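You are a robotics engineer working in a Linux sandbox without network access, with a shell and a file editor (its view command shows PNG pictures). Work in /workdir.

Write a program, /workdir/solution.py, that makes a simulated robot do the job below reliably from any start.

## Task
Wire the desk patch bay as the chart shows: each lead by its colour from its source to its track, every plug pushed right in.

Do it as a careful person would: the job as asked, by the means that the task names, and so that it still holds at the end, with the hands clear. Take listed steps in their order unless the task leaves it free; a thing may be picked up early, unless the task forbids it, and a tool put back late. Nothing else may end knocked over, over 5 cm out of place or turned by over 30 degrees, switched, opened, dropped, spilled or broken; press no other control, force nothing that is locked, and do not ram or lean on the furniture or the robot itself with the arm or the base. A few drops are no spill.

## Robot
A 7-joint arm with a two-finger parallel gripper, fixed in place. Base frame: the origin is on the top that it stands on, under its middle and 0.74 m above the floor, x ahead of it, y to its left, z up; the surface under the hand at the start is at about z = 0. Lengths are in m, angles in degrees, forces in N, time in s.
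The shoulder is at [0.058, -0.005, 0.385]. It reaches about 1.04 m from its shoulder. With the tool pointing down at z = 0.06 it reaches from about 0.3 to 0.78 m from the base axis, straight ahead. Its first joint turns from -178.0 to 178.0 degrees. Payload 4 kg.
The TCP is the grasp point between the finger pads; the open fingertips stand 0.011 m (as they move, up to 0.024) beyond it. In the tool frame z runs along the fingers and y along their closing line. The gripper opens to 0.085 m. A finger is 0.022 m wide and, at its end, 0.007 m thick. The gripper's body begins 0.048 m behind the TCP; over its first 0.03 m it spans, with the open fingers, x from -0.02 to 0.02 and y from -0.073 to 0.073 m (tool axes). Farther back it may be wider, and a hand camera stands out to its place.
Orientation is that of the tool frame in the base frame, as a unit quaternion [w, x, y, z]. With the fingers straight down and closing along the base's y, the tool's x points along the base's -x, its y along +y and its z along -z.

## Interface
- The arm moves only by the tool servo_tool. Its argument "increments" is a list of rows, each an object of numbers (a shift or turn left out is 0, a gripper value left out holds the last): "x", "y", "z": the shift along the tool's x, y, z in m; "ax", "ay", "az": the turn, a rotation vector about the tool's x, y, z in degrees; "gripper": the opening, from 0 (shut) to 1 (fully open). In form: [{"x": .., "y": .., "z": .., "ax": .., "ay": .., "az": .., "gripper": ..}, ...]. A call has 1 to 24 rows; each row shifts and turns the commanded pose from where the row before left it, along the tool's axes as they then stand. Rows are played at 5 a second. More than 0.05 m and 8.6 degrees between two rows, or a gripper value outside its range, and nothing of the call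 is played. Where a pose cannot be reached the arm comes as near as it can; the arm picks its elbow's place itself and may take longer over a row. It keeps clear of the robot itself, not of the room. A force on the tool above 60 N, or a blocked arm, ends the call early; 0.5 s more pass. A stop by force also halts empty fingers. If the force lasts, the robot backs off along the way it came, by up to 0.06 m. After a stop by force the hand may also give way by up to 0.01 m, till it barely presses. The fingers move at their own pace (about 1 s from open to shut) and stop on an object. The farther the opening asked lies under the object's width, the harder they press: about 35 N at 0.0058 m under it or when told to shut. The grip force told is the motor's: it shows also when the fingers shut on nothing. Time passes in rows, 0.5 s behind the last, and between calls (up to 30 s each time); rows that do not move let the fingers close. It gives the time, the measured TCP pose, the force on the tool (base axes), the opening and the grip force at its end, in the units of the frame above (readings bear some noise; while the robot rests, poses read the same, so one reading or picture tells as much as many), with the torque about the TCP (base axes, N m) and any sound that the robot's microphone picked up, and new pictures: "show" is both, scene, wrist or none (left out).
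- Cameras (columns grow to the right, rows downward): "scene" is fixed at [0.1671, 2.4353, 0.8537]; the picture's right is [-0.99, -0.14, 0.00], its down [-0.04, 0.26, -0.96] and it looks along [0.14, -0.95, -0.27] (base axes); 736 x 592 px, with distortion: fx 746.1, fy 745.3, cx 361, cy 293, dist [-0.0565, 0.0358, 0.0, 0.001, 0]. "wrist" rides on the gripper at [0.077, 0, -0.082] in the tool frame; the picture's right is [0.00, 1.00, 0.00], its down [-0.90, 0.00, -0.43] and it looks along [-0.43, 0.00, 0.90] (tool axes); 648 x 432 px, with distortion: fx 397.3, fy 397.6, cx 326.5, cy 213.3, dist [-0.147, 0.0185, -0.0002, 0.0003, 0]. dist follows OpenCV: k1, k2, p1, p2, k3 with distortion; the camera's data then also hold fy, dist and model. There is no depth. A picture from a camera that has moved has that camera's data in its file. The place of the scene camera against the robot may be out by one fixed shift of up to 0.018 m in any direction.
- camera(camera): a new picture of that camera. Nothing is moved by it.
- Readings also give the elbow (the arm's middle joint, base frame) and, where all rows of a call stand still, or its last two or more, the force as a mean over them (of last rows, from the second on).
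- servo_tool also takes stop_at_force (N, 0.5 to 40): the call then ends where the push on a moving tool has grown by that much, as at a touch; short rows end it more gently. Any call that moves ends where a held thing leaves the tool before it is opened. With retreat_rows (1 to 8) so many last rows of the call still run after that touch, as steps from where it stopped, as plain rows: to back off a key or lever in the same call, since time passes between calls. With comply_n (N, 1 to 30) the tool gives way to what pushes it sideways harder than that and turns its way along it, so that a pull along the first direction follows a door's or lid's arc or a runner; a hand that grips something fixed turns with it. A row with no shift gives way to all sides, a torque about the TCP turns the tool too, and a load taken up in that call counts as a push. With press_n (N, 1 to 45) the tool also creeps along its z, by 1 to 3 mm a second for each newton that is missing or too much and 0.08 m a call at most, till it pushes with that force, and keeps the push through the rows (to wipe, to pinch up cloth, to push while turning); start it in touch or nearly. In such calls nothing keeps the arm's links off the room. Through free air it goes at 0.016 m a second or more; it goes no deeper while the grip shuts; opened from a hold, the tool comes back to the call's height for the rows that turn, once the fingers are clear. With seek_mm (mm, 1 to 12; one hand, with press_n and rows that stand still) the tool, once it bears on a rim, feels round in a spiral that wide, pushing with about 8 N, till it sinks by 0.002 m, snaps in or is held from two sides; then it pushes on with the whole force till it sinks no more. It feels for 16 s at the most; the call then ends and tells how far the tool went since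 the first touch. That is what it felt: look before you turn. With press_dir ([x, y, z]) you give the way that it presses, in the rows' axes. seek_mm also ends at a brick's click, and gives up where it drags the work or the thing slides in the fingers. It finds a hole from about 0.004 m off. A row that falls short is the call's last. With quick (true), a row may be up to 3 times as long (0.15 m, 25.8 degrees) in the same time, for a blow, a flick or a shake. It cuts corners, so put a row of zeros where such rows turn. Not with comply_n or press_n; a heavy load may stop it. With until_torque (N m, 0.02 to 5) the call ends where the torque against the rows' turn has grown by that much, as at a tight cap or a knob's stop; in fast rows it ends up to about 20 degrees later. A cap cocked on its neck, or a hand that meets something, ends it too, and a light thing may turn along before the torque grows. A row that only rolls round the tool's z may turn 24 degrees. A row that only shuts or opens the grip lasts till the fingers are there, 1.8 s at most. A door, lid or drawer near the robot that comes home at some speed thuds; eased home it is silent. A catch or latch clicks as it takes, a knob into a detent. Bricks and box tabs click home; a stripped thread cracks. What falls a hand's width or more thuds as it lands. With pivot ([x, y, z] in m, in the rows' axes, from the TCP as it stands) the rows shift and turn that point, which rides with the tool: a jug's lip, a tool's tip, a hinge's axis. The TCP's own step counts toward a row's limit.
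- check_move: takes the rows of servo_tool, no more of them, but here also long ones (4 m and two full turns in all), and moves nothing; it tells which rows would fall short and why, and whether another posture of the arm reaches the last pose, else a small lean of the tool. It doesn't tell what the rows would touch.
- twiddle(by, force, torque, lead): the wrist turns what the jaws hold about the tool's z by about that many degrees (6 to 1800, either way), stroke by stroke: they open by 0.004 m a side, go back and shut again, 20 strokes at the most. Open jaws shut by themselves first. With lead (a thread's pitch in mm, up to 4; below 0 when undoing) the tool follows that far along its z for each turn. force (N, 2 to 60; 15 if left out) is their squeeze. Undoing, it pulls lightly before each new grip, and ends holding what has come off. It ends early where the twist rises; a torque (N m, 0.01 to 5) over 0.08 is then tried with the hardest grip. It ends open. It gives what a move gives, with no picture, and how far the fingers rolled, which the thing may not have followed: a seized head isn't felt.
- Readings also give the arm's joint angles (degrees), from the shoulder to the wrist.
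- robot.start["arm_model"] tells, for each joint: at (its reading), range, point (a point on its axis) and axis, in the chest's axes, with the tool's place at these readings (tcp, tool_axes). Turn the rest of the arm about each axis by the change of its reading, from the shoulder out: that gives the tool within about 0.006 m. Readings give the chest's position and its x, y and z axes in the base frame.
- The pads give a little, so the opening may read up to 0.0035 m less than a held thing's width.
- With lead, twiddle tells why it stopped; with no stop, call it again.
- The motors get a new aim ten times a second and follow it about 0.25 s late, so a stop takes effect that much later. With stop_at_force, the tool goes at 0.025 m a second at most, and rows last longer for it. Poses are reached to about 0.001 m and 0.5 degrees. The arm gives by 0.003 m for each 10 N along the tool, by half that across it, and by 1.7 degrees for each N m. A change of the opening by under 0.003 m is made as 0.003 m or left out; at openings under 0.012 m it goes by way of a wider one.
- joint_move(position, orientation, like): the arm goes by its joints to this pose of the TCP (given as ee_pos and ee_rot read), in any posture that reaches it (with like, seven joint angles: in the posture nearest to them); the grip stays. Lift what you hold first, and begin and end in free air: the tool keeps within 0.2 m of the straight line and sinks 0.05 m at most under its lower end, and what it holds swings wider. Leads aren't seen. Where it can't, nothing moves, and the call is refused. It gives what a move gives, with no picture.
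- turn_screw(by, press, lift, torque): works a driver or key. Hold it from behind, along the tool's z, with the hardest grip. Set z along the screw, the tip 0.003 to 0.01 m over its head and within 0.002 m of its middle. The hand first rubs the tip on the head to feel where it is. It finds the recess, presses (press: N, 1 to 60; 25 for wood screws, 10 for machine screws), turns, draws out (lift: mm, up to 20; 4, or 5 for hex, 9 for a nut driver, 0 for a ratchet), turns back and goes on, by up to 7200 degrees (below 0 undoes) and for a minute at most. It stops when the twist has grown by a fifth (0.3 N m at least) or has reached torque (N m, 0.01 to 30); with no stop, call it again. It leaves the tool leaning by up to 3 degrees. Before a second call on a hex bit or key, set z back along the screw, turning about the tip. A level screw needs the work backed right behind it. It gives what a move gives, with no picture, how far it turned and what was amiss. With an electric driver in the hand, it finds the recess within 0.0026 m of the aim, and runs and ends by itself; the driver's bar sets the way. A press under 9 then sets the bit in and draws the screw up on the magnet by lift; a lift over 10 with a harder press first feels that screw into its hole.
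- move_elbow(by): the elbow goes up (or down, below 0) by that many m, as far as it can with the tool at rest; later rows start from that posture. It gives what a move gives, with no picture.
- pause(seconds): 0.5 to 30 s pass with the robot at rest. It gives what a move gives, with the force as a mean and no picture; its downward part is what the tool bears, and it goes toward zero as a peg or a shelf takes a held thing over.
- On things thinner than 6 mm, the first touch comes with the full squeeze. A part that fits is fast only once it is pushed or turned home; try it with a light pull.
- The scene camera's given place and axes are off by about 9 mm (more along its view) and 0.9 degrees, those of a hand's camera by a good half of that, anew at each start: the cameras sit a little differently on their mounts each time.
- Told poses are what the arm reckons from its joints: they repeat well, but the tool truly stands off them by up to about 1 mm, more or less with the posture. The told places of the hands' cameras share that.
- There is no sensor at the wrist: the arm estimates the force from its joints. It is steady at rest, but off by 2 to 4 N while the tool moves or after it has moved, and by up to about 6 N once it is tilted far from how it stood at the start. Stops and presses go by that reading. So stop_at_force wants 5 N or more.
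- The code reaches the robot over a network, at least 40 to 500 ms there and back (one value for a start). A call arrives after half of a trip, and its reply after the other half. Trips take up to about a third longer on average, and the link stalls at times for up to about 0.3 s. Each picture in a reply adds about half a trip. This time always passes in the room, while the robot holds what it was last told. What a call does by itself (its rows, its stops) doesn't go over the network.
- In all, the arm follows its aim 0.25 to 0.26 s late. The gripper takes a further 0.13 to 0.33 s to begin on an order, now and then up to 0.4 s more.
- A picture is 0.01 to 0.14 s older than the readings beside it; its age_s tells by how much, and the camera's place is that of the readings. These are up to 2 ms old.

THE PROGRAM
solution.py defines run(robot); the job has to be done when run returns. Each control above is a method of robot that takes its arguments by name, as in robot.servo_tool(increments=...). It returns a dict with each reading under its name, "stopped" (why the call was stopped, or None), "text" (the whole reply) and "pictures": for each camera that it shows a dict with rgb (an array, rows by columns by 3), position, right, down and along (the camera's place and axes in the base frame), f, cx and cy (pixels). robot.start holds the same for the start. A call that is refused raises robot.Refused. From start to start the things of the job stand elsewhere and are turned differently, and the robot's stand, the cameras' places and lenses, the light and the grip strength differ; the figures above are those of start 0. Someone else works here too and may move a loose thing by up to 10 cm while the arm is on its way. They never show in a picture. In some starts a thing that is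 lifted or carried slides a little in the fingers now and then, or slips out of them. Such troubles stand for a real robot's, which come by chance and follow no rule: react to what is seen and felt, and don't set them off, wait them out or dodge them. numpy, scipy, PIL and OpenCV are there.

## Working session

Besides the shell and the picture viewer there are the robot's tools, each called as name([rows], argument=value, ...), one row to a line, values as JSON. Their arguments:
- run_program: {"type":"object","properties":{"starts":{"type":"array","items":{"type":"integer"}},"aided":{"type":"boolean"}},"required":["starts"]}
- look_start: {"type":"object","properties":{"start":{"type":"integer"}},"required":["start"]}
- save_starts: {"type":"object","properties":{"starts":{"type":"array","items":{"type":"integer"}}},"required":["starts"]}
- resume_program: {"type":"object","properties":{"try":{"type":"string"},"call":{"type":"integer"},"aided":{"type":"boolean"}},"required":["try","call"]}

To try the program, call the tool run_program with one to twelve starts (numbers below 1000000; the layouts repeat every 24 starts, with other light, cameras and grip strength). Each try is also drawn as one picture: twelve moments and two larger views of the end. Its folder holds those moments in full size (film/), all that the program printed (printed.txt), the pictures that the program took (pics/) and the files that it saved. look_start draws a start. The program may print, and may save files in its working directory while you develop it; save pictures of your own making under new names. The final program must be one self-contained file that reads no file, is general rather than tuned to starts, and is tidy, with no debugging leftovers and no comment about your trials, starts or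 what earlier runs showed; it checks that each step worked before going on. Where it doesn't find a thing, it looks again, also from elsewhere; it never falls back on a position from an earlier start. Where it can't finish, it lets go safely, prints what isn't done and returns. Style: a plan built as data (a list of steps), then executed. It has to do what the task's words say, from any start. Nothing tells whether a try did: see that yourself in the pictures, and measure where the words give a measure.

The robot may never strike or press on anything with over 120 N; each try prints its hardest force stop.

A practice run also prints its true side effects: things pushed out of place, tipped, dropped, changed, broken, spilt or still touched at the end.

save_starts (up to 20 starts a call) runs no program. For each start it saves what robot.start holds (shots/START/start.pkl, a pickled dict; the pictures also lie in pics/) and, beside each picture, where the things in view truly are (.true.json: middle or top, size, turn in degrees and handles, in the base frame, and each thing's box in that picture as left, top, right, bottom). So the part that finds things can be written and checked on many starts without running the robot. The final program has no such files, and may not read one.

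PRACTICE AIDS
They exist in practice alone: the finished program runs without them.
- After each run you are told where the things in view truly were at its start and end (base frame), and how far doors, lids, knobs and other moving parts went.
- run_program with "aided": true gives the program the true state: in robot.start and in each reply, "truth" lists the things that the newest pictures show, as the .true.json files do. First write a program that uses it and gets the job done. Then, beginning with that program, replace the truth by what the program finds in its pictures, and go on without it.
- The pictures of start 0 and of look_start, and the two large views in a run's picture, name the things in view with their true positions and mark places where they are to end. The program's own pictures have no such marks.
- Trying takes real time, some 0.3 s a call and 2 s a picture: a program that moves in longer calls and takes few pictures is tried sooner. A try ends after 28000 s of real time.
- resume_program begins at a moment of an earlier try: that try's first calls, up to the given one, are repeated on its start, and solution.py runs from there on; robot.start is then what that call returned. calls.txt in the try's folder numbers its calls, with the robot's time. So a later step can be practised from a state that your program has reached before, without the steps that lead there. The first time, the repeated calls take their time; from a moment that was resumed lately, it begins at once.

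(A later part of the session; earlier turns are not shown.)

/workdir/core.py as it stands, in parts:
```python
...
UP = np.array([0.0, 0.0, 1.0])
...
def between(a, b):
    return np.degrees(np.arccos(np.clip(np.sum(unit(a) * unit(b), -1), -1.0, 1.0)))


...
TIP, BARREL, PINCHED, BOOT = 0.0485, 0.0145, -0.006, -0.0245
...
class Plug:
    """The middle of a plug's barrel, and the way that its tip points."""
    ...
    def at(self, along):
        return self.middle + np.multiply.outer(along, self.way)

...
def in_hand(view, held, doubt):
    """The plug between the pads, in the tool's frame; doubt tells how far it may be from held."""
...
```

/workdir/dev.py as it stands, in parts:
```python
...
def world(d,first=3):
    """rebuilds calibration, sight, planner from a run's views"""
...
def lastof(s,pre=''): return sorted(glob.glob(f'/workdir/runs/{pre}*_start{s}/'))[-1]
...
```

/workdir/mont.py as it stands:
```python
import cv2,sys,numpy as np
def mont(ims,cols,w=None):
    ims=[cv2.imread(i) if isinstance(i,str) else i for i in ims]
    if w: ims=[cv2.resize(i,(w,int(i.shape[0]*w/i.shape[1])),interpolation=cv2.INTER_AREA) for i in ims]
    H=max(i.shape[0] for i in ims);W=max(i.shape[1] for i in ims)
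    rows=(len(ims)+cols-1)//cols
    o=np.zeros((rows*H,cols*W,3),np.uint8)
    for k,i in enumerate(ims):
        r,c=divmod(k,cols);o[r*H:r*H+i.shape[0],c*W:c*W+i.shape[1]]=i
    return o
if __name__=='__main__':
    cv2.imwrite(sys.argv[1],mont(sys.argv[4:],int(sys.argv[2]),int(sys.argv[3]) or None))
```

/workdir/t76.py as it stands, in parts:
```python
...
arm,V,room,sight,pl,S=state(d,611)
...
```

View /workdir/v/a.png

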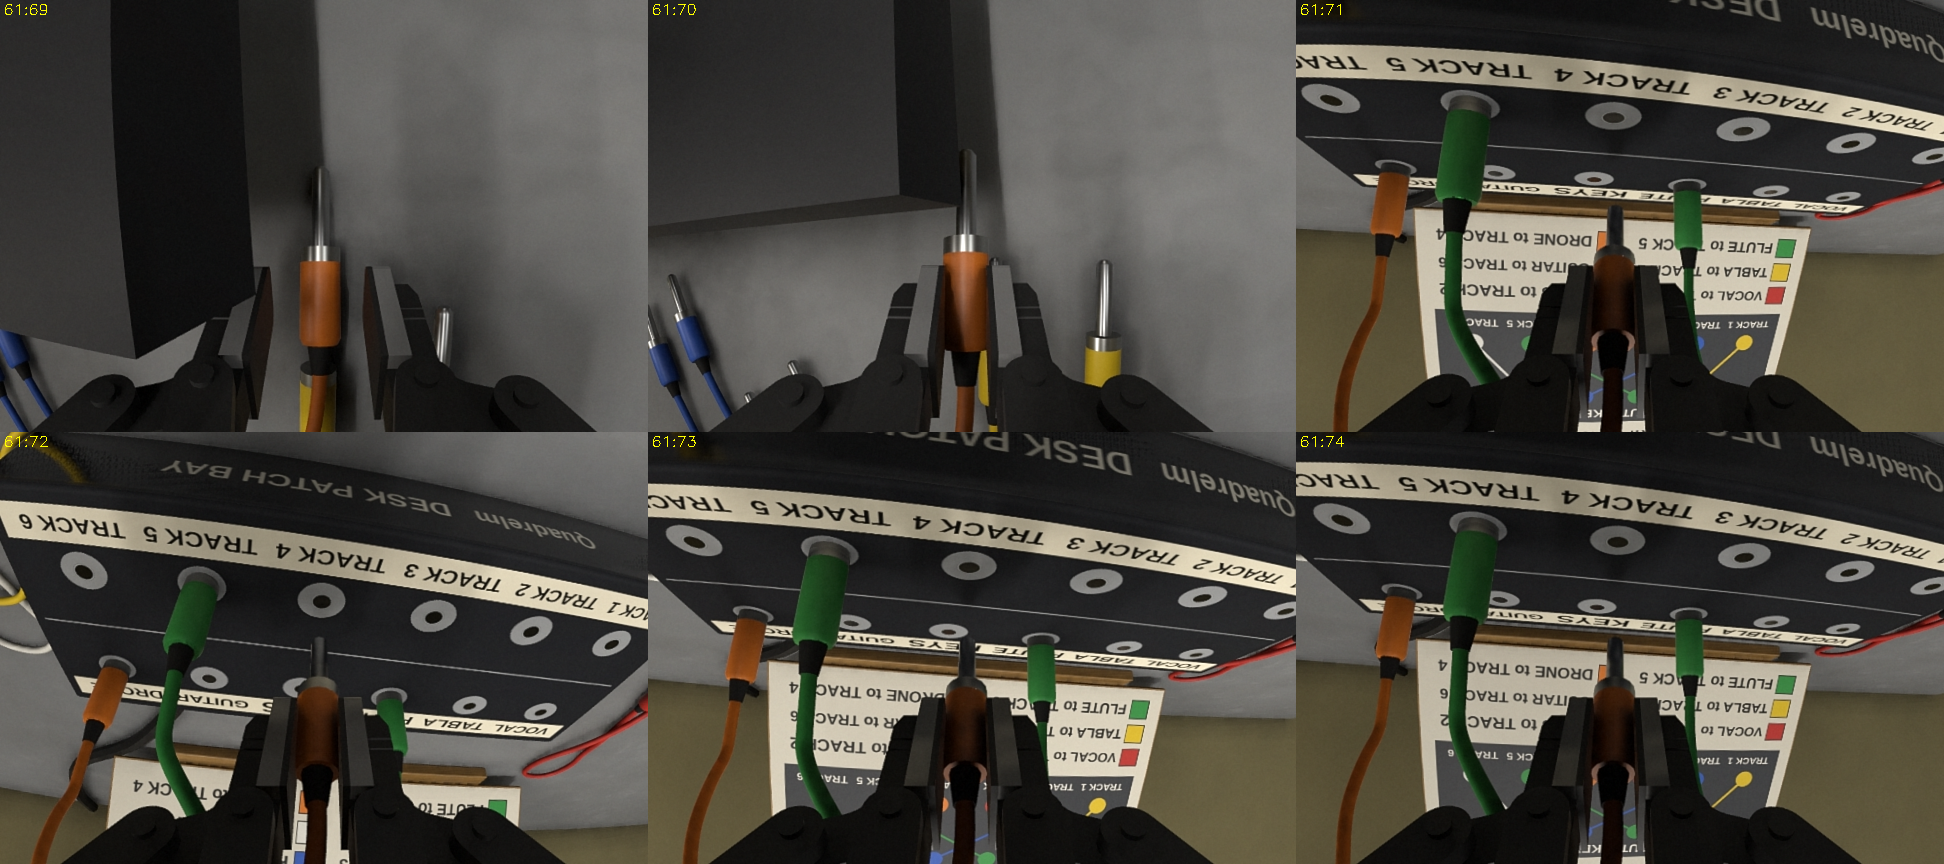

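```bash
cd /workdir && cat > t81.py <<'E'
from dev import *
d=lastof(61,'057');arm,V,room,sight,pl=world(d)
k0=Plug([-0.0016,-0.0009,0.0211],[0.76,0.01,0.65])
for doubt,re in ((1.,0),(1.,1),(3.,0),(3.,1)):
    known=k0;o=[]
    for k in range(71,75):
        h=in_hand(V[k],known,doubt)
        if re and np.linalg.norm(h.at(TIP)-known.at(TIP))>.006: known=h
        o.append('%s %s %.2f'%(np.round(h.at(TIP)*1000),round(float(between(h.way,UP))),h.score))
    print(doubt,re,' | '.join(o))
E
timeout 300 python3 t81.py; grep -l "in_hand" t7*.py; head -40 t76.py; grep -h "in hand" runs/057_start6[03]/log.txt runs/057_start61/log.txt | awk '{$1=$2=$3=$4="";print}' | cut -c1-120 | head -70
```

```text
1.0 0 [17. -1. 64.] 28 2.67 | [16. -1. 66.] 25 2.56 | [37. -0. 58.] 47 2.84 | [16. -0. 65.] 26 3.06
1.0 1 [17. -1. 64.] 28 2.67 | [ 5. -1. 72.] 12 3.16 | [ 6. -1. 72.] 12 4.19 | [ 6. -1. 71.] 13 4.35
3.0 0 [14. -1. 67.] 25 3.42 | [29.  0. 56.] 47 3.20 | [42. -0. 51.] 55 3.33 | [16. -0. 66.] 27 3.51
3.0 1 [14. -1. 67.] 25 3.42 | [ 6. -1. 70.] 12 3.62 | [ 6. -1. 70.] 12 4.25 | [ 6. -1. 71.] 13 4.32
from dev import *
d=lastof(49,'049')
arm,V,room,sight,pl,S=state(d,611)
held=Plug([-0.0026,0.0006,0.0236],[0.63,0.01,0.78])
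h40=held_at(40);print(h40.middle,h40.way)
s=(1,5)
for h,m in ((h40,.001),(held,.0001)):
    e=pl.entries(s,h,m);print({k:round(float(v),1) for k,v in e.items() if 150<=k<=300})
    p,R=stacked([upright(h,f,pl.mouth(s)) for f in pl.way(np.array([185,225,235,245,255]))])
    print(room.clearance(p-UP*SHAFT,R,RELEASE),pl.joints.strain(p-UP*SHAFT,R),pl.joints.strain(p+UP*.06,R))
print(bearing(pl.refaced(s,held,pl.way(245.))@pl.bay.R*[pl.side,1,1]))
p,R=stacked([upright(held,f,pl.mouth(s)) for f in pl.way(np.array([185,225,235,245,250]))])
print(room.distances(p-UP*SHAFT,R,RELEASE,room.pegs.values()).min(1)-PLUG_RADIUS)
    Plug([-0.0036 -0.0012 0.0254] [ 0.65 -0.01 0.76] 3.97) 0.0129 err [-0.6 -1.1 -0.6] tilt 89/90
    Plug([-0.004 -0.0005 0.0258] [0.66 0. 0.75] 3.51) 0.0129 err [ 0.3 -1.2 -0.8] tilt 45/45
    Plug([-0.004 -0.0002 0.0259] [0.66 0.01 0.75] 3.66) 0.0129 err [-0.9 0.5 0.1] tilt 0/1
    Plug([-0.0019 -0.0003 0.0253] [ 0.68 -0. 0.74] 3.60) 0.0129 err [ 0. -1.3 -1. ] tilt 79/78
    Plug([-0.0011 0.0008 0.0261] [0.68 0.01 0.74] 3.64) 0.0129 err [-1.5 -1.4 -0.6] tilt 0/1
    Plug([-0.0016 0.0006 0.0255] [0.68 0. 0.73] 3.54) 0.0129 err [-1.9 -1.1 0.2] tilt 0/1
    Plug([-0.003 -0.0009 0.0256] [0.77 0. 0.63] 4.15) 0.0132
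    Plug([-0.0019 -0.0005 0.0262] [ 0.82 -0. 0.58] 3.58) 0.0132
    Plug([-0.0029 -0. 0.0254] [0.82 0.02 0.57] 3.68) 0.0129
    Plug([-0.0027 0.0001 0.0253] [0.84 0.01 0.54] 3.48) 0.0129
    Plug([-0.0028 0.0001 0.0258] [0.81 0.02 0.59] 3.51) 0.0129
    Plug([-0.0026 0.0002 0.0255] [0.83 0.02 0.56] 3.53) 0.0129
    Plug([-0.0002 -0.0003 0.0234] [ 0.82 -0. 0.57] 3.83) 0.014
    Plug([-0.0002 -0.0006 0.0232] [ 0.83 -0. 0.56] 4.22) 0.0129
    Plug([-0.0002 -0.0005 0.0231] [ 0.83 -0. 0.55] 4.25) 0.0129
    Plug([-0.0038 0.0005 0.0261] [ 0.51 -0.01 0.86] 4.20) 0.0129 err [-0.7 0.9 -0.4] tilt 89/90
    Plug([-0.004 0.0001 0.0257] [ 0.53 -0. 0.85] 3.49) 0.0129 err [-0.6 0.8 -0.9] tilt 45/45
    Plug([-0.0048 -0.0002 0.0251] [ 0.52 -0. 0.86] 4.12) 0.0129 err [-0.7 0.3 -0.1] tilt 0/1
    Plug([-0.0026 0.0004 0.0248] [0.72 0.02 0.7 ] 4.11) 0.0131 err [-0.3 1.2 -0.1] tilt 89/89
    Plug([-0.004 -0.0001 0.0237] [0.72 0.01 0.69] 3.71) 0.0129 err [-0.5 0.5 -0.1] tilt 0/1
    Plug([-0.0039 -0.0002 0.0238] [0.72 0.01 0.69] 3.70) 0.0129 err [-0.3 0.4 0.9] tilt 0/1
    Plug([-0.0035 0.0002 0.0241] [0.78 0. 0.63] 4.22) 0.0129 err [-0.1 0.7 0.8] tilt 90/90
    Plug([-0.0046 0. 0.0237] [ 0.78 -0. 0.63] 3.57) 0.0129 err [0.2 0.4 0.4] tilt 45/44
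    Plug([-0.0048 -0.0001 0.0237] [0.78 0. 0.62] 3.59) 0.0129 err [ 0.3 -0.1 -0.3] tilt 0/1
    Plug([-0.0046 -0.0002 0.0239] [ 0.78 -0. 0.63] 3.69) 0.0129 err [0.2 0.5 0.3] tilt 0/1
    Plug([-0.0048 -0.0005 0.0238] [ 0.78 -0.01 0.63] 3.45) 0.0129 err [-0.6 0.7 0.1] tilt 0/0
    Plug([0.0007 0.0012 0.0209] [ 0.8 -0. 0.6] 4.03) 0.0136 err [-0.3 1.2 -0.4] tilt 74/74
    Plug([0.0001 0.001 0.0203] [ 0.81 -0. 0.59] 3.90) 0.0136 err [0.8 1.1 0.7] tilt 0/1
    Plug([0.0001 0.001 0.0202] [ 0.81 -0. 0.58] 3.98) 0.0136 err [-0.2 0.5 0.4] tilt 0/1
    Plug([-0.0029 -0.0009 0.024 ] [ 0.69 -0. 0.73] 4.10) 0.0128 err [-0.6 -2.2 0.8] tilt 90/90
    Plug([-0.0037 -0.0003 0.0249] [0.69 0. 0.72] 3.42) 0.0128 err [-0.5 -1.6 1.2] tilt 44/45
    Plug([-0.0032 -0.0001 0.0255] [ 0.69 -0. 0.72] 3.72) 0.0132 err [-1.2 1.2 1. ] tilt 0/2
    Plug([-0.003 0.0002 0.0253] [0.72 0. 0.69] 3.75) 0.0132 err [-1.3 0.7 1.3] tilt 2/2
    Plug([-0.001 -0.0004 0.0234] [0.7 0. 0.71] 3.96) 0.0128 err [-0.3 -1.7 0.4] tilt 82/82
    Plug([-0.0004 0.0007 0.0237] [0.71 0. 0.7 ] 3.78) 0.0128 err [-0.4 -0.9 0.9] tilt 0/1
    Plug([-0.0004 0.0009 0.0238] [0.71 0. 0.71] 3.76) 0.0128 err [ 0.1 -1.1 1.4] tilt 0/1
    Plug([-0.0029 -0.0013 0.0243] [ 0.73 -0.01 0.69] 4.31) 0.0128
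    Plug([-0.0018 0.0001 0.0239] [ 0.83 -0.01 0.55] 3.93) 0.0128
    Plug([-0.0023 0.0006 0.0234] [0.83 0.01 0.55] 3.68) 0.0128
    Plug([-0.0024 0.0007 0.0231] [0.84 0. 0.54] 3.75) 0.0128
    Plug([-0.0027 0.0008 0.0234] [0.83 0.01 0.56] 3.56) 0.0128
    Plug([-0.0016 -0.0009 0.0211] [0.76 0.01 0.65] 3.74) 0.0132
    Plug([-0.0051 -0.0012 0.0216] [0.4 0.01 0.92] 3.00) 0.0128
    Plug([-0.004 -0.0014 0.0197] [0.7 0.03 0.71] 2.58) 0.0128
    Plug([ 0.0013 -0.0008 0.0248] [0.74 0.02 0.67] 2.86) 0.0128
    Plug([-0.0049 -0.0011 0.0213] [0.44 0.02 0.9 ] 3.08) 0.0128
```

```bash
cd /workdir && for f in t70 t71 t72 t73 t74 t75 t77; do echo "## $f"; head -22 $f.py | cut -c1-220; done; ls -lt *.pkl | head -5
```

```text
## t70
import sys,importlib,re
from dev import *
import core_old
def run(s,pre,sets=None,step=1):
    d=lastof(s,pre);arm,V,room,sight,pl=world(d);raw=pickle.load(open(d+'views.pkl','rb'))
    old=core_old.Sight(sight.bay,room,sight.grey)
    L=open(d+'log.txt').read().split('\n');ns=sorted(int(f.split('state')[1][:-4]) for f in glob.glob(d+'state*.pkl'))
    if sets is None:
        sets=[];cur=[]
        for l in L:
            m=re.search(r'#(\d+) view (\d+)',l)
            if m: cur.append(int(m[2]))
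            m=re.search(r'#(\d+) found (\w+)',l)
            if m: sets.append((int(m[1]),m[2],cur[-2:]))
        sets=sets[::step]
    for n,c,ids in sets:
        room.pegs.clear()
        if ns and ns[0]<=n: room.pegs.update(pickle.load(open(d+'state%d.pkl'%max(k for k in ns if k<=n),'rb'))['pegs'])
        loose=lambda p:all(np.linalg.norm(q[2]-p)>.018 for q in room.pegs.values())
        T=[t for i in ids for t in raw[i]['truth'] if t['name']==c+' plug']
        o=[]
        for S in (old,sight):
## t71
from dev import *
import re
out=[]
for d in sorted(glob.glob('/workdir/runs/04[0-5]*_start*/')):
    if not os.path.exists(d+'tracks.pkl'): continue
    L=open(d+'log.txt').read().split('\n')
    if not any('> straighten' in l for l in L): continue
    try: arm,V,room,sight,pl=world(d)
    except Exception as e: print(d,e);continue
    del V
    T=pickle.load(open(d+'tracks.pkl','rb'))
    W=eval(re.search(r'(\{.*\})',[l for l in L if ' bay [' in l][0])[1])
    lays=[(Pose(*t[1][0]),Pose(*t[1][-1])) for t in T if len(t[1])>6 and t[1][-1][0][2]<.075 and t[1][0][0][2]<.12 and np.linalg.norm(t[1][-1][0]-t[1][-2][0])>.045 and np.linalg.norm(t[1][-1][0]-t[1][-2][0])<.06]
    mir=lambda v:v@pl.bay.R*[pl.side,1,1]
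    cur=None;last=None
    for l in L:
        m=re.search(r'#(\d+) > straighten (\w+)',l)
        if m: cur=dict(n=m[1],c=m[2],before=last)
        m=re.search(r'> take (\w+) Grip\((cable\d+)? ?a(\d+)(f?) c\S+ Plug\(\[(.*?)\] \[(.*?)\]',l)
        if m and cur: cur['g']=(m[2],int(m[3]),m[4],np.array(m[5].split(),float),np.array(m[6].split(),float))
        if re.search(r'#\d+ ! ',l): cur=None
        m=re.search(r'found (\w+) .*? h(\d+)\) r(\d+) D(\d+)',l)
## t72
from dev import *
import re
for s,pre in ((43,'045'),(41,'045'),(31,'045'),(13,'043')):
    d=lastof(s,pre);raw=pickle.load(open(d+'views.pkl','rb'));H={}
    for i,v in enumerate(raw):
        for t in v['truth']:
            if t['name'].endswith('plug') and t['tilt']<8 and abs(t['centre'][2]-.052)<.0011:
                k=(t['name'],round(t['centre'][0]/.02),round(t['centre'][1]/.02));h=H.setdefault(k,[])
                if not h or abs(wrap(h[-1][1]-t['yaw']))>4: h.append((i,t['yaw']))
    print(s)
    for k,h in H.items(): print('  ',k[0],h[:25])
print(t)
## t73
from dev import *
import re
rows=[]
for d in sorted(glob.glob('/workdir/runs/0[34][0-9]_start*/')):
    if int(d[14:17])<37 or not os.path.exists(d+'views.pkl'): continue
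    L=open(d+'log.txt').read().split('\n')
    if not any('> second_end' in l for l in L): continue
    raw=pickle.load(open(d+'views.pkl','rb'))
    if not any(v['truth'] for v in raw): continue
    try: arm,V,room,sight,pl=world(d)
    except Exception as e: print(d,e);continue
    del V
    W=eval(re.search(r'(\{.*\})',[l for l in L if ' bay [' in l][0])[1])
    mir=lambda v:v@pl.bay.R*[pl.side,1,1]
    for c in W:
        E=sorted(zip((0,1),W[c]),key=pl.nearness,reverse=True)
        Y=[t['yaw'] for v in raw for t in v['truth'] if t['name']==c+' plug' and t['tilt']<8 and np.linalg.norm(t['centre']-pl.mouth(E[0])-UP*.007)<.004]
        F=[(int(m[2]),int(m[3]),int(m[1])) for m in (re.search(r'found %s .*? h(\d+)\) r(\d+) D(\d+)'%c,l) for l in L) if m]
        ns=sum('> straighten '+c in l for l in L)
        tf=None;ins=None;cur=None;tr=None;trs=None
        for l in L:
            if '> first_end' in l or '> second_end' in l: cur=l.split()[3:5]
## t74
from dev import *
import re,sys,core_old
for pre,s in [x.split(':') for x in sys.argv[1:]]:
    d=lastof(s,pre);L=open(d+'log.txt').read().split('\n');arm,V,room,sight,pl=world(d);del V
    old=core_old.Planner(room,sight)
    W=eval(re.search(r'(\{.*\})',[l for l in L if ' bay [' in l][0])[1])
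    ns=sorted(int(f.split('state')[1][:-4]) for f in glob.glob(d+'state*.pkl'));seen=[]
    for m in (re.search(r'#(\d+) > straighten (\w+) Plug\(\[(.*?)\] \[(.*?)\]',l) for l in L):
        if not m: continue
        n=int(m[1]);plug=Plug(*(np.array(x.split(),float) for x in m.groups()[2:]))
        if any(np.linalg.norm(plug.middle-q.middle)<.015 and between(plug.way,q.way)<12 for q in seen): continue
        seen.append(plug)
        S=pickle.load(open(d+'state%d.pkl'%max(k for k in ns if k<=n),'rb'));room.pegs.clear();room.pegs.update(S['pegs']);room.cords=S['cords'];room.tethers=S['tethers']
        E=tuple(sorted(zip((0,1),W[m[2]]),key=pl.nearness,reverse=True));o=[]
        for P in (old,pl):
            P.known.clear();t=time.time();r=P.to_second(plug,(),E,2)
            o.append(' '.join('%.0f/a%d/s%d'%(x[0],x[1].angle,getattr(x[1],'skew',0)) for x in r).ljust(26))
        c=(plug.middle-flat(pl.mouth(E[0])))@pl.bay.R*[pl.side,1,1]
        print(s,n,name(pl,E[0]),'r%d D%d h%d z%d'%(np.linalg.norm(c[:2])*1000,bearing(c)%360,bearing(plug.way@pl.bay.R*[pl.side,1,1])%360,c[2]*1000),'|',' | '.join(o),flush=True)
## t75
from dev import *
import re
for s,n in ((43,1846),(43,1013),(31,1417),(31,1331)):
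    d=lastof(s,'045');arm,V,room,sight,pl,S=state(d,n);del V
    c,m,w=S['holding'];held=Plug(m,w);E=tuple(sorted(zip((0,1),S['wiring'][c]),key=pl.nearness,reverse=True));J=arm.joints
    print(s,n,name(pl,E[0]),arm.angles,arm.pose.p)
    ent=pl.entries(E[0],held)
    for curl in ((-1,) if s==43 else (-1,1)):
      for cost,deg,fac in pl.first_choices(E,curl,ent):
        for k,(extra,path) in enumerate(pl.laying(held,E[0],curl,deg,fac)):
            if k%2: continue
            cc=pl.carry_cost(held,path[:-1]);ok=J.manage(path);o=[]
            if ok and cost+cc<50:
                then=[*path[1:],path[-1]+UP*-.04]
                for perch in (room.raised(path[0],.42,DANGLE),room.perched(path[0]),arm.pose):
                    R=list(room.best_routes(perch,path[0],arm.gap,DANGLE));o.append((len(R),sum(J.manage([perch,*r,*then]) for r in R)))
            print('  ',curl,deg,fac,k//2,'%.0f+%.0f'%(cost,cc),ok,path[0].p.round(2),J.ease(*stacked(path[:2])).round(),o)
## t77
from dev import *
for s,n,plug,s1,fac in ((48,664,Plug([0.6024,0.0319,0.0097],[0.73,0.67,-0.14]),'red',265),(52,854,Plug([0.4359,0.2698,0.0107],[0.42,0.89,-0.16]),'green',270)):
    d=lastof(s,'049');arm,V,room,sight,pl,S=state(d,n)
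    held=Plug(*S['holding'][1:]);E=tuple(sorted(zip((0,1),S['wiring'][s1]),key=pl.nearness,reverse=True))
    facing=pl.way(float(fac));final=pl.refaced(E[1],held,facing)
    print(s,'final',None if final is None else bearing(final@pl.bay.R*[pl.side,1,1])%360,arm.angles)
    planned=[g for g in pl.plug_grips(plug,()) if g.angle==40 and g.skew==0][0]
    for c,path in pl.crossings(planned,E,facing):
        change=upright(planned.held,facing,UP).inverse()@upright(held,final,UP)
        p2=path[1:-4]+[q@change for q in path[-4:]]
        q=arm.angles;ok=[round(arm.joints.track(q,[arm.pose,*p2[:k]])) for k in range(1,len(p2)+1)]
        print(round(c,1),ok,round(arm.joints.track(q,[arm.pose,*path[1:],path[-1]+UP*-.04])),[np.round(x) for x in arm.joints.postures([planned.before,planned.pose,*path],0)])
    del V
-rw-r--r-- 1 agent agent  32154720 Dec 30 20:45 grid.pkl
-rw-r--r-- 1 agent agent 264876942 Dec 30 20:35 seqs.pkl
-rw-r--r-- 1 agent agent      5517 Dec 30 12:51 lays.pkl
-rw-r--r-- 1 agent agent     11783 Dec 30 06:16 lay24.pkl
-rw-r--r-- 1 agent agent     20166 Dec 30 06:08 held57.pkl
```

```bash
cd /workdir && sed -n 240,420p src/e_sight.py
```

```text
            points[:, 2] = np.maximum(points[:, 2], self.ground(points) + CABLE_RADIUS)
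            totals = (totals[parents] + (agreement(points) + agreement((points + ends) / 2)) / (2 * len(views))
                      - 0.5 * np.sum((unit(points - ends) - ways) ** 2, 1) - points[:, 2])
            best = np.argsort(-totals)[:150]
            paths, totals = np.concatenate([paths[parents[best]], points[best, None]], 1), totals[best]
        points = ndimage.gaussian_filter1d(paths[0], 0.7, axis=0, mode="nearest")
        return [Plug(*piece) for piece in zip(points[2:], -np.gradient(points, axis=0)[2:], agreement(points[2:]))]

    def littered(self, view, colours, mouth):
        """Whether a cable of one of these colours shows where a plug's collar will come to stand."""
        disc = mouth + UP * CABLE_RADIUS + np.multiply.outer((0.004, 0.008), heading(np.arange(0.0, 360.0, 20.0)))
        return any(self.read(view, colour, disc)[..., 0].max() > 0.5 for colour in colours)

    def tinted(self, view, colour, plug):
        """The share of a barrel between the fingers that has the colour, if only dimly."""
        across = unit(np.cross(plug.way, plug.middle - view.camera.p))
        points = plug.at(np.linspace(-0.0105, 0.0105, 8))[:, None] + np.outer((-0.004, 0.0, 0.004), across)
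        rgb = sample(cv2.GaussianBlur(view.rgb, (0, 0), 1), view.pixels(points)) / self.grey
        hue, strength, value = cv2.split(cv2.cvtColor(rgb, cv2.COLOR_RGB2HSV))
        if colour in HUES:
            return np.mean((np.abs(wrap(hue - HUES[colour])) < 25) & (strength > 0.3))
        return np.mean((strength < 0.3) & (value > 0.15))

    def stands_proud(self, view, colour, mouth):
        """How far the plug between the fingers stands out of its socket; None if the view leaves a doubt."""
        middles = level_grid(Pose(mouth + UP * (TIP - SHAFT), axes(np.cross(UP, view.tool.R[:, 1]), UP)),
                             np.arange(-0.003, SHAFT, 0.0002), np.arange(-0.002, 0.0021, 0.0005)).reshape(-1, 3)
        match = edge_match(view, middles, np.tile(-UP, (len(middles), 1)))[0]
        plug = Plug(middles[match.argmax()], -UP, match.max())
        if plug.score > 2.0 and plug.score + self.tinted(view, colour, plug) > 2.75:
            return plug.at(TIP - SHAFT)[2] - mouth[2]
        return None


def edge_match(view, middles, ways):
    """By plug: how sharply the picture changes at the edges of its barrel, and of its shaft.

    The plugs stand upright in the picture. An edge that runs on beside the tip is not the tip's.
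    """
    if "slopes" not in view.layers:
        image = cv2.GaussianBlur(np.log(view.rgb + 12), (0, 0), 0.8)
        slopes = [np.linalg.norm(np.gradient(image, axis=k), axis=2) for k in (0, 1)]
        view.layers["slopes"] = [np.float32(slope / (slope + 0.14)) for slope in slopes]
    level, steep = view.layers["slopes"]
    across = unit(np.cross(ways, middles - view.camera.p))
    frames = np.stack([ways, across, np.cross(ways, across)], 1)

    def sharp(slope, along, radius, degrees=(-90.0, 90.0)):
        spots = [(a, radius * np.sin(d), radius * np.cos(d))
                 for a, d in itertools.product(np.atleast_1d(along), np.radians(degrees))]
        return sample(slope, view.pixels(middles[:, None] + np.array(spots) @ frames)).mean(1)

    arc = np.linspace(-1, 1, 7)
    barrel = (sharp(level, BOOT, 0.0028, 35 * arc)
              + 3 * sharp(level, (-BARREL, BARREL, TIP - SHAFT), PLUG_RADIUS, 60 * arc)
              + sharp(steep, np.linspace(0.009, 0.018, 7), PLUG_RADIUS))
    tip = (sharp(level, TIP - 0.001, 0.0027, 35 * arc) - 0.7 * sharp(level, TIP - 0.0005, 0.0048)
           + (sharp(steep, TIP - 0.0012, 0.0027) + sharp(steep, TIP - 0.0025, 0.0031)) / 2)
    return barrel, sharp(steep, np.linspace(0.022, 0.044, 7), SHAFT_RADIUS) + tip / 2


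def in_hand(view, held, doubt):
    """The plug between the pads, in the tool's frame; doubt tells how far it may be from held."""
    frame = np.array([held.way, np.cross(held.way, [0.0, 1.0, 0.0]), [0.0, 1.0, 0.0]])
    usual = np.array([0.0015, 0.0006, 0.0006, 0.035, 0.015]) * doubt

    def plugs(v):
        ways = unit(held.way + v[:, 3:] @ frame[1:])
        return held.at(PINCHED) + v[:, :3] @ frame - PINCHED * ways, ways

    def scores(v):
        middles, ways = plugs(v)
        match = sum(edge_match(view, view.tool.out(middles), ways @ view.tool.R.T))
        return match - np.log1p((v / usual) ** 2).sum(1) / (10 * np.sqrt(doubt))

    groups = np.array([[(along, across, 0.0, angle, 0.0) for along in np.arange(-0.02, 0.02, 0.0004)]
                       for across in np.arange(-0.008, 0.0081, 0.002) for angle in np.arange(-0.4, 0.41, 0.04)])
    random = np.random.default_rng(0)
    for spread in 0.8 ** np.arange(13):
        values = scores(groups.reshape(-1, 5)).reshape(len(groups), -1)
        kept = np.argsort(-values.max(1))[:int(120 * spread)]
        best = groups[kept, values[kept].argmax(1)]
        steps = random.normal(0, spread, (len(best), 24, 5)) * [0.0003, 0.001, 0.0005, 0.02, 0.01]
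        groups = best[:, None] + steps * (np.arange(24) > 0)[:, None]
    return Plug(*(part[0] for part in plugs(best)), values.max())
```

```bash
cd /workdir && cat src/b_arm.py
```

```text
# ---------------------------------------------------------------- the robot

FULL_GAP = 0.085
PAD_HALF = 0.011
PAD_END = 0.025
# Degrees that the wrist's joints should keep from their ends.
COMFORT = 10.0
# The robot's own mast, and what lies behind it, from the foot of its chest.
MAST = (-0.4, 0.0, 0.0), (-0.055, 0.188, 1.0)
# The first joint's angle up to which an upright elbow is well clear of the mast.
CLEAR_OF_MAST = 60.0


class Halted(Exception):
    """A step did not work; it may be tried again."""


def hand_boxes(gap):
    """The hand's shape in the tool frame at an opening, the two pads first."""
    g = gap / 2
    end = PAD_END - 0.057 * (1 - np.sqrt(1 - ((g - 0.006) / 0.057) ** 2))
    back = end - PAD_END
    sides = [((-PAD_HALF, g, end - 0.037), (PAD_HALF, g + 0.007, end)),
             ((-0.009, g + 0.007, end - 0.04), (0.009, g + 0.013, end - 0.006)),
             ((-0.015, g, back - 0.036), (0.015, g + 0.031, back - 0.013)),
             ((-0.019, g, -0.078), (0.019, 0.062 + g / 4, back - 0.036))]
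    boxes = [Box(np.multiply(low, (1, s, 1)), np.multiply(high, (1, s, 1)))
             for low, high in sides for s in (1, -1)]
    camera = Pose((0.08, 0, -0.092), turn((0, 1, 0), -25.5))
    return boxes + [Box((-0.019, -0.043, -0.1), (0.019, 0.043, -0.048)),
                    Box((-0.056, -0.018, -0.121), (-0.03, 0.018, -0.082)),
                    Box((-0.016, -0.022, -0.021), (0.016, 0.022, 0.019), camera),
                    Box((-0.06, -0.008, -0.005), (0, 0.008, 0.005), camera),
                    Box((0.03, -0.05, -0.166), (0.079, 0.05, -0.141)),
                    Box((-0.038, -0.026, -0.26), (0.038, 0.026, -0.1)),
                    Box((-0.026, -0.038, -0.26), (0.026, 0.038, -0.1)),
                    Box((-0.046, -0.046, -0.355), (0.046, 0.046, -0.26))]


class Joints:
    """A close model of the arm: a ball joint, an elbow and another ball joint."""

    SWIVELS = np.arange(-60.0, 61.0, 10.0)

    def __init__(self, start):
        model = start["arm_model"]
        points = np.array(model["point"]) + start["chest position"]
        tcp = np.array(model["tcp"]) + start["chest position"]
        self.shoulder = np.append(points[0, :2], points[1, 2])
        self.upper, self.lower, self.hand = (
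            np.linalg.norm(a - b) for a, b in
            ((points[3], points[1]), (points[5], points[3]), (tcp, points[5])))
        self.low, self.high = np.array(model["range"], float).T
        self.at, self.axes, self.points = np.array(model["at"], float), unit(model["axis"]), points
        self.tool = Pose(tcp, np.transpose(model["tool_axes"]))
        self.twists = np.zeros((7, 4, 4))
        self.twists[:, :3, :3] = np.cross(np.eye(3), self.axes[:, None])
        self.twists[:, :3, 3] = np.cross(points, self.axes)
        self.mast = Box(*MAST, Pose(flat(start["chest position"]), np.eye(3)))

    def slack(self, q):
        return np.minimum(q - self.low, self.high - q)

    def line(self, first, last, step):
        """Postures from one to another, at most step degrees apart."""
        count = int(np.abs(last - first).max() // step) + 2
        return np.clip(np.linspace(first, last, count), self.low + 1, self.high - 1)

    def ways(self, first, last, aside):
        """Yields lists of postures that lead from one to another; the wrist bends over in the arm's plane.

        The later ones turn the arm to the bearing aside before the wrist moves.
        """
        halfways = [([], first + (last - first) * ([share] * 4 + [0.5] * 3)) for share in (0.5, 1.0, 0.0)]
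        for more in (0, 25, -25):
            arm = [min(aside, CLEAR_OF_MAST) + more, 20, 0, 80]
            halfways.append(([np.append(arm, first[4:])], np.append(arm, (first[4:] + last[4:]) / 2)))
        for before, halfway in halfways:
            if first[5] * last[5] < 0:
                straight = np.append(min(halfway[0], CLEAR_OF_MAST), halfway[1:] * [1, 0, 1, 0, 0, 1])
                yield [*before, *(straight + np.eye(7)[5] * 25 * np.sign(q[5]) for q in (first, last)), last]
            else:
                yield [*before, halfway, last]

    def chain(self, q):
        """At these joint angles: the tool's pose, the elbow's place, and how each joint moves them."""
        turns = np.radians(q - self.at)[:, None, None]
        links = np.eye(4) + np.sin(turns) * self.twists + (1 - np.cos(turns)) * (self.twists @ self.twists)
        links = np.array(list(itertools.accumulate(links, np.matmul)))
        p, R = links[:, :3, 3], links[:, :3, :3]
        tool = Pose(p[-1], R[-1]) @ self.tool
        ways, points = (R @ self.axes[..., None])[..., 0], (R @ self.points[..., None])[..., 0] + p
        spins = R @ self.twists[:, :3, :3] @ R.transpose(0, 2, 1)
        moves = spins @ np.stack([tool.p - points, points[3] - points], -1)
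        return tool, points[3], np.hstack([moves[..., 0] / self.hand, ways]).T, moves[..., 1].T * (np.arange(7) < 3)

    def step(self, q, pose, urge=0.0, way=UP):
        """Joint angles nearer to a pose, clear of their ends, and by urge with the elbow farther this way."""
        tool, _, effect, on_elbow = self.chain(q)
        miss = np.append((pose.p - tool.p) / self.hand, cv2.Rodrigues(pose.R @ tool.R.T)[0])
        inverse = np.linalg.solve(effect @ effect.T + 1e-3 * np.eye(6), effect).T
        ends = np.sign((self.low + self.high) / 2 - q) * np.maximum(30 - self.slack(q), 0)
        drift = ends * (0.1 + urge / 2) + way @ on_elbow * urge * 120
        return q + np.degrees(inverse @ miss) + drift - inverse @ (effect @ drift), np.linalg.norm(miss)

    def swivel(self, q):
        """How far the elbow is swung out of the upright plane to the right, and the way in which that grows."""
        tool, elbow, *_ = self.chain(q)
        line, upper = unit(tool.p - self.hand * tool.R[:, 2] - self.shoulder), elbow - self.shoulder
        right = unit(np.cross(line, UP))
        return np.degrees(np.arctan2(upper @ right, upper @ np.cross(right, line))), unit(np.cross(line, upper))

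    def dodge(self, q, poses, more=0.0):
        """Postures that swing the elbow clear of the mast for these poses; None if they don't come near it."""
        angles, _, room = self.solve(*stacked(poses[::3] + poses[-1:]))
        room = room[angles[:, len(self.SWIVELS) // 2, 0, 0] > 15].min(0, initial=1.0)
        now, way = self.swivel(q)
        if np.interp(min(now, 0.0) - 5, self.SWIVELS, room) > 0.05:
            return None
        wanted = more + next((swivel for swivel in (10, 20) if np.interp(swivel, self.SWIVELS, room) > 0.065), 30)
        pose, postures = self.chain(q)[0], []
        if pose.p[2] > 0.05 and not -7 < now - wanted < 22:
            while abs(now - wanted) > 3 and len(postures) < 18:
                q = self.step(self.step(q, pose, 0.8, way * np.sign(wanted - now))[0], pose)[0]
                if self.slack(q).min() < 8:
                    break
                now, way = self.swivel(q)
                postures.append(q)
        return postures[::-4][::-1]

    def relaxed(self, q):
        """The posture with the elbow raised if it has sunk to one side, and by how much."""
        pose, elbow, *_ = self.chain(q)
        better = q
        for _ in range(15):
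            better = self.step(better, pose, 1.0)[0]
        gain = self.chain(better)[1][2] - elbow[2]
        return (better, gain) if gain > 0.015 else (q, 0.0)

    def leg(self, q, poses):
        """How many steps of a path may be made before the posture is seen to again."""
        motion = np.cumsum([a.angle_to(b) + 150 * np.linalg.norm(a.p - b.p)
                            for a, b in zip(poses, poses[1:])])
        return int(np.clip(np.sum(motion < min(self.slack(q)[[4, 6]].min() + 20, 110)), 3, 24))

    def track(self, q, path):
        """How many degrees the wrist has to spare as the joints follow a path from a posture; 0 if they can't."""
        poses, spare = along_path(path, 0.03, 7), 180.0
        while len(poses) > 1:
            dodge = self.dodge(q, poses)
            q = self.relaxed(q)[0] if dodge is None else [q, *dodge][-1]
            count = self.leg(q, poses)
            for pose in poses[1:count + 1]:
                q, miss = self.step(self.step(q, pose)[0], pose)
                if miss > 0.04 or self.slack(q).min() < 3 or q[3] < 19:
                    return 0.0
                spare = min(spare, *self.slack(q)[[4, 6]])
            poses = poses[count:]
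        return spare

    def solve(self, p, R):
        """Joint angles by pose, elbow swivel and wrist flip; the reach to spare; the room to the mast."""
        span = p - self.hand * R[:, :, 2] - self.shoulder
        length = np.linalg.norm(span, axis=1)
        spare = self.upper + self.lower - length
        line = unit(span)
        length = np.clip(length, self.upper - self.lower + 1e-3, self.upper + self.lower - 1e-4)
        ahead = (self.upper ** 2 - self.lower ** 2 + length ** 2) / (2 * length)
        above = unit(UP - line * line[:, 2:])
        swivel = np.radians(self.SWIVELS)[None, :, None]
        aside = above[:, None] * np.cos(swivel) + np.cross(line, above)[:, None] * np.sin(swivel)
        elbow = (line * ahead[:, None])[:, None] + aside * np.sqrt(
            self.upper ** 2 - ahead ** 2)[:, None, None]
        upper, lower = unit(elbow), unit((line * length[:, None])[:, None] - elbow)
        hinge = unit(np.cross(upper, lower))
        lean = np.where(np.sum(flat(upper) * np.cross(hinge, UP), -1) < 0, -1.0, 1.0)
        q1 = bearing(upper * lean[..., None])
        q2 = lean * between(upper, UP)
        pivot = heading(q1 + 90)
        q3 = np.degrees(np.arctan2(np.sum(np.cross(hinge, pivot) * upper, -1),
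                                   np.sum(hinge * pivot, -1)))
        forearm = np.stack([np.cross(hinge, lower), hinge, lower], -2)
        wrist = forearm @ (R * [-1.0, -1.0, 1.0])[:, None]
        q5 = -np.degrees(np.arctan2(wrist[..., 1, 2], wrist[..., 0, 2]))
        q6 = np.degrees(np.arccos(np.clip(wrist[..., 2, 2], -1, 1)))
        q7 = -np.degrees(np.arctan2(wrist[..., 2, 1], -wrist[..., 2, 0]))
        arm = [q1, q2, q3, between(upper, lower)]
        links = self.shoulder + elbow + np.multiply.outer((0.0, 0.1, 0.2, 0.3), lower)
        room = (self.mast.distance(links) - 0.055 - 0.04 * ramp(links[..., 2], 0.68, 0.74)).min(0)
        return np.stack([np.stack(arm + [q5, q6, q7], -1),
                         np.stack(arm + [wrap(q5 + 180), -q6, wrap(q7 + 180)], -1)], 2), spare, room

    def ease(self, p, R):
        """How comfortably each pose is reached, in degrees to spare; below zero it is not."""
        q, spare, room = self.solve(p, R)
        slack = np.minimum(self.slack(q)[..., 0, [1, 3, 5]].min(-1), 3 + 1000 * room)
        slack = (slack - np.maximum(np.abs(self.SWIVELS) - 30, 0) / 3).max(1)
        return np.min([slack - 3, (spare - 0.012) * 1000, self.forward(q) - 6], 0)

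    def forward(self, q):
        """By pose: how far the upper arm leans toward the hand. Past upright the shoulder winds up."""
        return q[:, len(self.SWIVELS) // 2, 0, 1]

    def costs(self, p, R):
        """The joint angles and their cost, by pose, swivel and flip; 100 or more is out of reach."""
        q, spare, room = self.solve(p, R)
        slack = self.slack(q)
        stretch = (np.maximum(1 - spare / 0.06, 0) ** 2 + np.maximum(1.5 - self.forward(q) / 12, 0) ** 2
                   + 100.0 * ((spare < 0.012) | (self.forward(q) < 3)))
        return q, (np.sum(np.maximum(1 - slack / [40, 20, 40, 15, 60, 20, 60], 0) ** 2, -1)
                   + ((self.SWIVELS / 60) ** 2 + stretch[:, None] + 1.5 * ramp(room, 0.03, 0.0)
                      + 100.0 * (room < 0))[..., None]
                   + np.maximum(1 - np.abs(q[..., 5]) / 20, 0) ** 2 + 100.0 * (slack.min(-1) < 3))

    def strain(self, p, R, flipped=None):
        """By pose: the cost of its best posture, with a little more for a flip of the wrist."""
        cost = self.costs(p, R)[1].min(1)
        if flipped is not None:
            cost[:, int(not flipped)] += 1.0
        return cost.min(1)

    def postures(self, path, margin):
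        """Yields postures at a path's first pose, the elbow well up, from which the joints can follow it."""
        q, cost = (part[0] for part in self.costs(*stacked(path[:1])))
        cost = cost + [0.0, 1.0] + (self.SWIVELS[:, None] / 15) ** 2
        for flip in np.argsort(cost.min(0)):
            best = cost[:, flip].argmin()
            if cost[best, flip] < 100 and self.track(q[best, flip], path) > margin:
                yield q[best, flip]

    def manage(self, path, margin=0.0):
        return next(self.postures(path, margin), None) is not None

    def bent_over(self, pose):
        """Two poses at the same place: with the wrist straight, and with it bent the other way."""
        straight = pose.R[:, 2]
        for _ in range(5):
            q = self.solve(pose.p[None], axes(straight, pose.R[:, 0])[None])[0][0, len(self.SWIVELS) // 2, 0]
            straight = unit(straight + self.chain(q * (np.arange(7) < 5))[0].R[:, 2])
        axis, degrees = np.cross(pose.R[:, 2], straight), between(pose.R[:, 2], straight)
        return [Pose(pose.p, turn(axis, degrees + more) @ pose.R) for more in (0, 20)]


class Arm:
    """Moves the tool by poses in the base frame, and takes the hand camera's pictures."""

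    def __init__(self, robot):
        self.robot, self.time = robot, robot.start["time_s"]
        self.note(robot.start)
        self.joints = Joints(robot.start)
        self.lens = Lens(robot.start["pictures"]["wrist"], self.pose)

    def note(self, reply):
        w, x, y, z = reply["ee_rot"]
        self.pose = Pose(reply["ee_pos"], Rotation.from_quat([x, y, z, w]).as_matrix())
        self.gap = reply["finger_gap"]
        self.force = np.array(reply["wrist_force"], float)
        self.angles = np.array(reply["joint angles"], float)
        return reply

    @staticmethod
    def rows(poses):
        rows = []
        for a, b in zip(poses, poses[1:]):
            step = a.inverse() @ b
            values = [*step.p, *Rotation.from_matrix(step.R).as_rotvec(degrees=True)]
            rows.append(dict(zip(("x", "y", "z", "ax", "ay", "az"), map(float, values))))
        return rows

    def servo(self, rows, **options):
        reply = self.robot.servo_tool(increments=rows, **options)
        self.time = reply["time_s"]
        return self.note(reply)

    def play(self, rows):
        """Plays rows; False if the arm gets too near to the robot's own body to go on."""
        stopped = self.servo(rows)["stopped"]
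        if stopped and "robot's body" not in stopped:
            raise Halted(f"a move was stopped: {stopped}")
        return not stopped

    def dodge(self, poses, more=0.0):
        """Swings the elbow clear of the mast with the tool at rest; False if these poses don't come near it."""
        postures = self.joints.dodge(self.angles, poses, more)
        position, (x, y, z, w) = poses[0].p.tolist(), Rotation.from_matrix(poses[0].R).as_quat().tolist()
        with contextlib.suppress(self.robot.Refused):
            for q in postures or ():
                self.note(self.robot.joint_move(position=position, orientation=[w, x, y, z], like=q.tolist()))
        return postures is not None

    def follow(self, path, step=0.04, angle=8.0):
        """Goes through the poses with the elbow kept up and off the mast; False if the arm falls short of them."""
        poses = along_path([self.pose, *path], step, angle)
        far, free, misses = len(poses) > 8, True, 0
        while len(poses) > 1 and misses < 3:
            if (far or not free) and not self.dodge(poses, 8.0 * (not free)):
                rise = self.joints.relaxed(self.angles)[1]
                if rise:
                    self.note(self.robot.move_elbow(by=float(rise)))
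            count = self.joints.leg(self.angles, poses)
            leg = poses[:count + 1]
            free = self.play(self.rows(leg))
            apart = [np.linalg.norm(self.pose.p - pose.p) / 0.015 + self.pose.angle_to(pose) / 5 for pose in leg]
            if free and apart[-1] < 1.5:
                poses = poses[count:]
            else:
                misses += 1
                poses = along_path([self.pose, *poses[min(np.argmin(apart) + 1, len(poses) - 1):]], step, angle)
        return misses < 3

    def move(self, path, **options):
        if not self.follow(path, **options):
            raise Halted("the arm fell short of its way")

    def shift(self, by, step=0.01, **options):
        """Shifts the commanded pose, which under load is not the measured one."""
        return self.servo(self.rows(along_path([self.pose, self.pose + by], step, 8))[:24], **options)

    def can_follow(self, path, margin=0.0):
        if self.joints.track(self.angles, [self.pose, *path]) <= margin:
            return False
        self.dodge(along_path([self.pose, *path], 0.04, 8))
        poses = along_path([self.pose, *path], 0.5, 90)
        while len(poses) > 25:
            detours = [a.angle_to(b) + 200 * np.linalg.norm(a.p - b.p) for a, b in zip(poses, poses[2:])]
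            del poses[1 + int(np.argmin(detours))]
        return "robot's body" not in self.robot.check_move(increments=self.rows(poses))["text"]

    def swing(self, posture):
        """Leads the tool the way that it takes when each joint turns evenly to a posture."""
        joints = self.joints
        for stop in joints.line(self.angles, posture, 50)[1:]:
            way = [joints.chain(q)[0] for q in joints.line(self.angles, stop, 7)[1:]]
            poses = along_path([self.pose, *way], 0.045, 8)
            self.dodge(poses)
            if not all(self.play(self.rows(poses[first:first + 25])) for first in range(0, len(poses) - 1, 24)):
                return False
        return np.abs(self.angles - posture).max() < 45

    def open_to(self, gap):
        return self.servo([{"gripper": float(np.clip(gap / FULL_GAP, 0, 1))}])

    def look(self, wait=1):
        reply = self.servo([{"x": 0.0}] * wait, show="wrist")
        return View(self.lens, reply["pictures"]["wrist"], self.pose, self.gap)

    def aimed(self, eye, target, up):
        """The tool's pose that puts the camera at eye, on target, with up at the picture's top."""
        down, left, along = axes(np.subtract(target, eye), -np.asarray(up, float)).T
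        return Pose(eye, np.column_stack([-left, down, along])) @ self.lens.mount.inverse()
```

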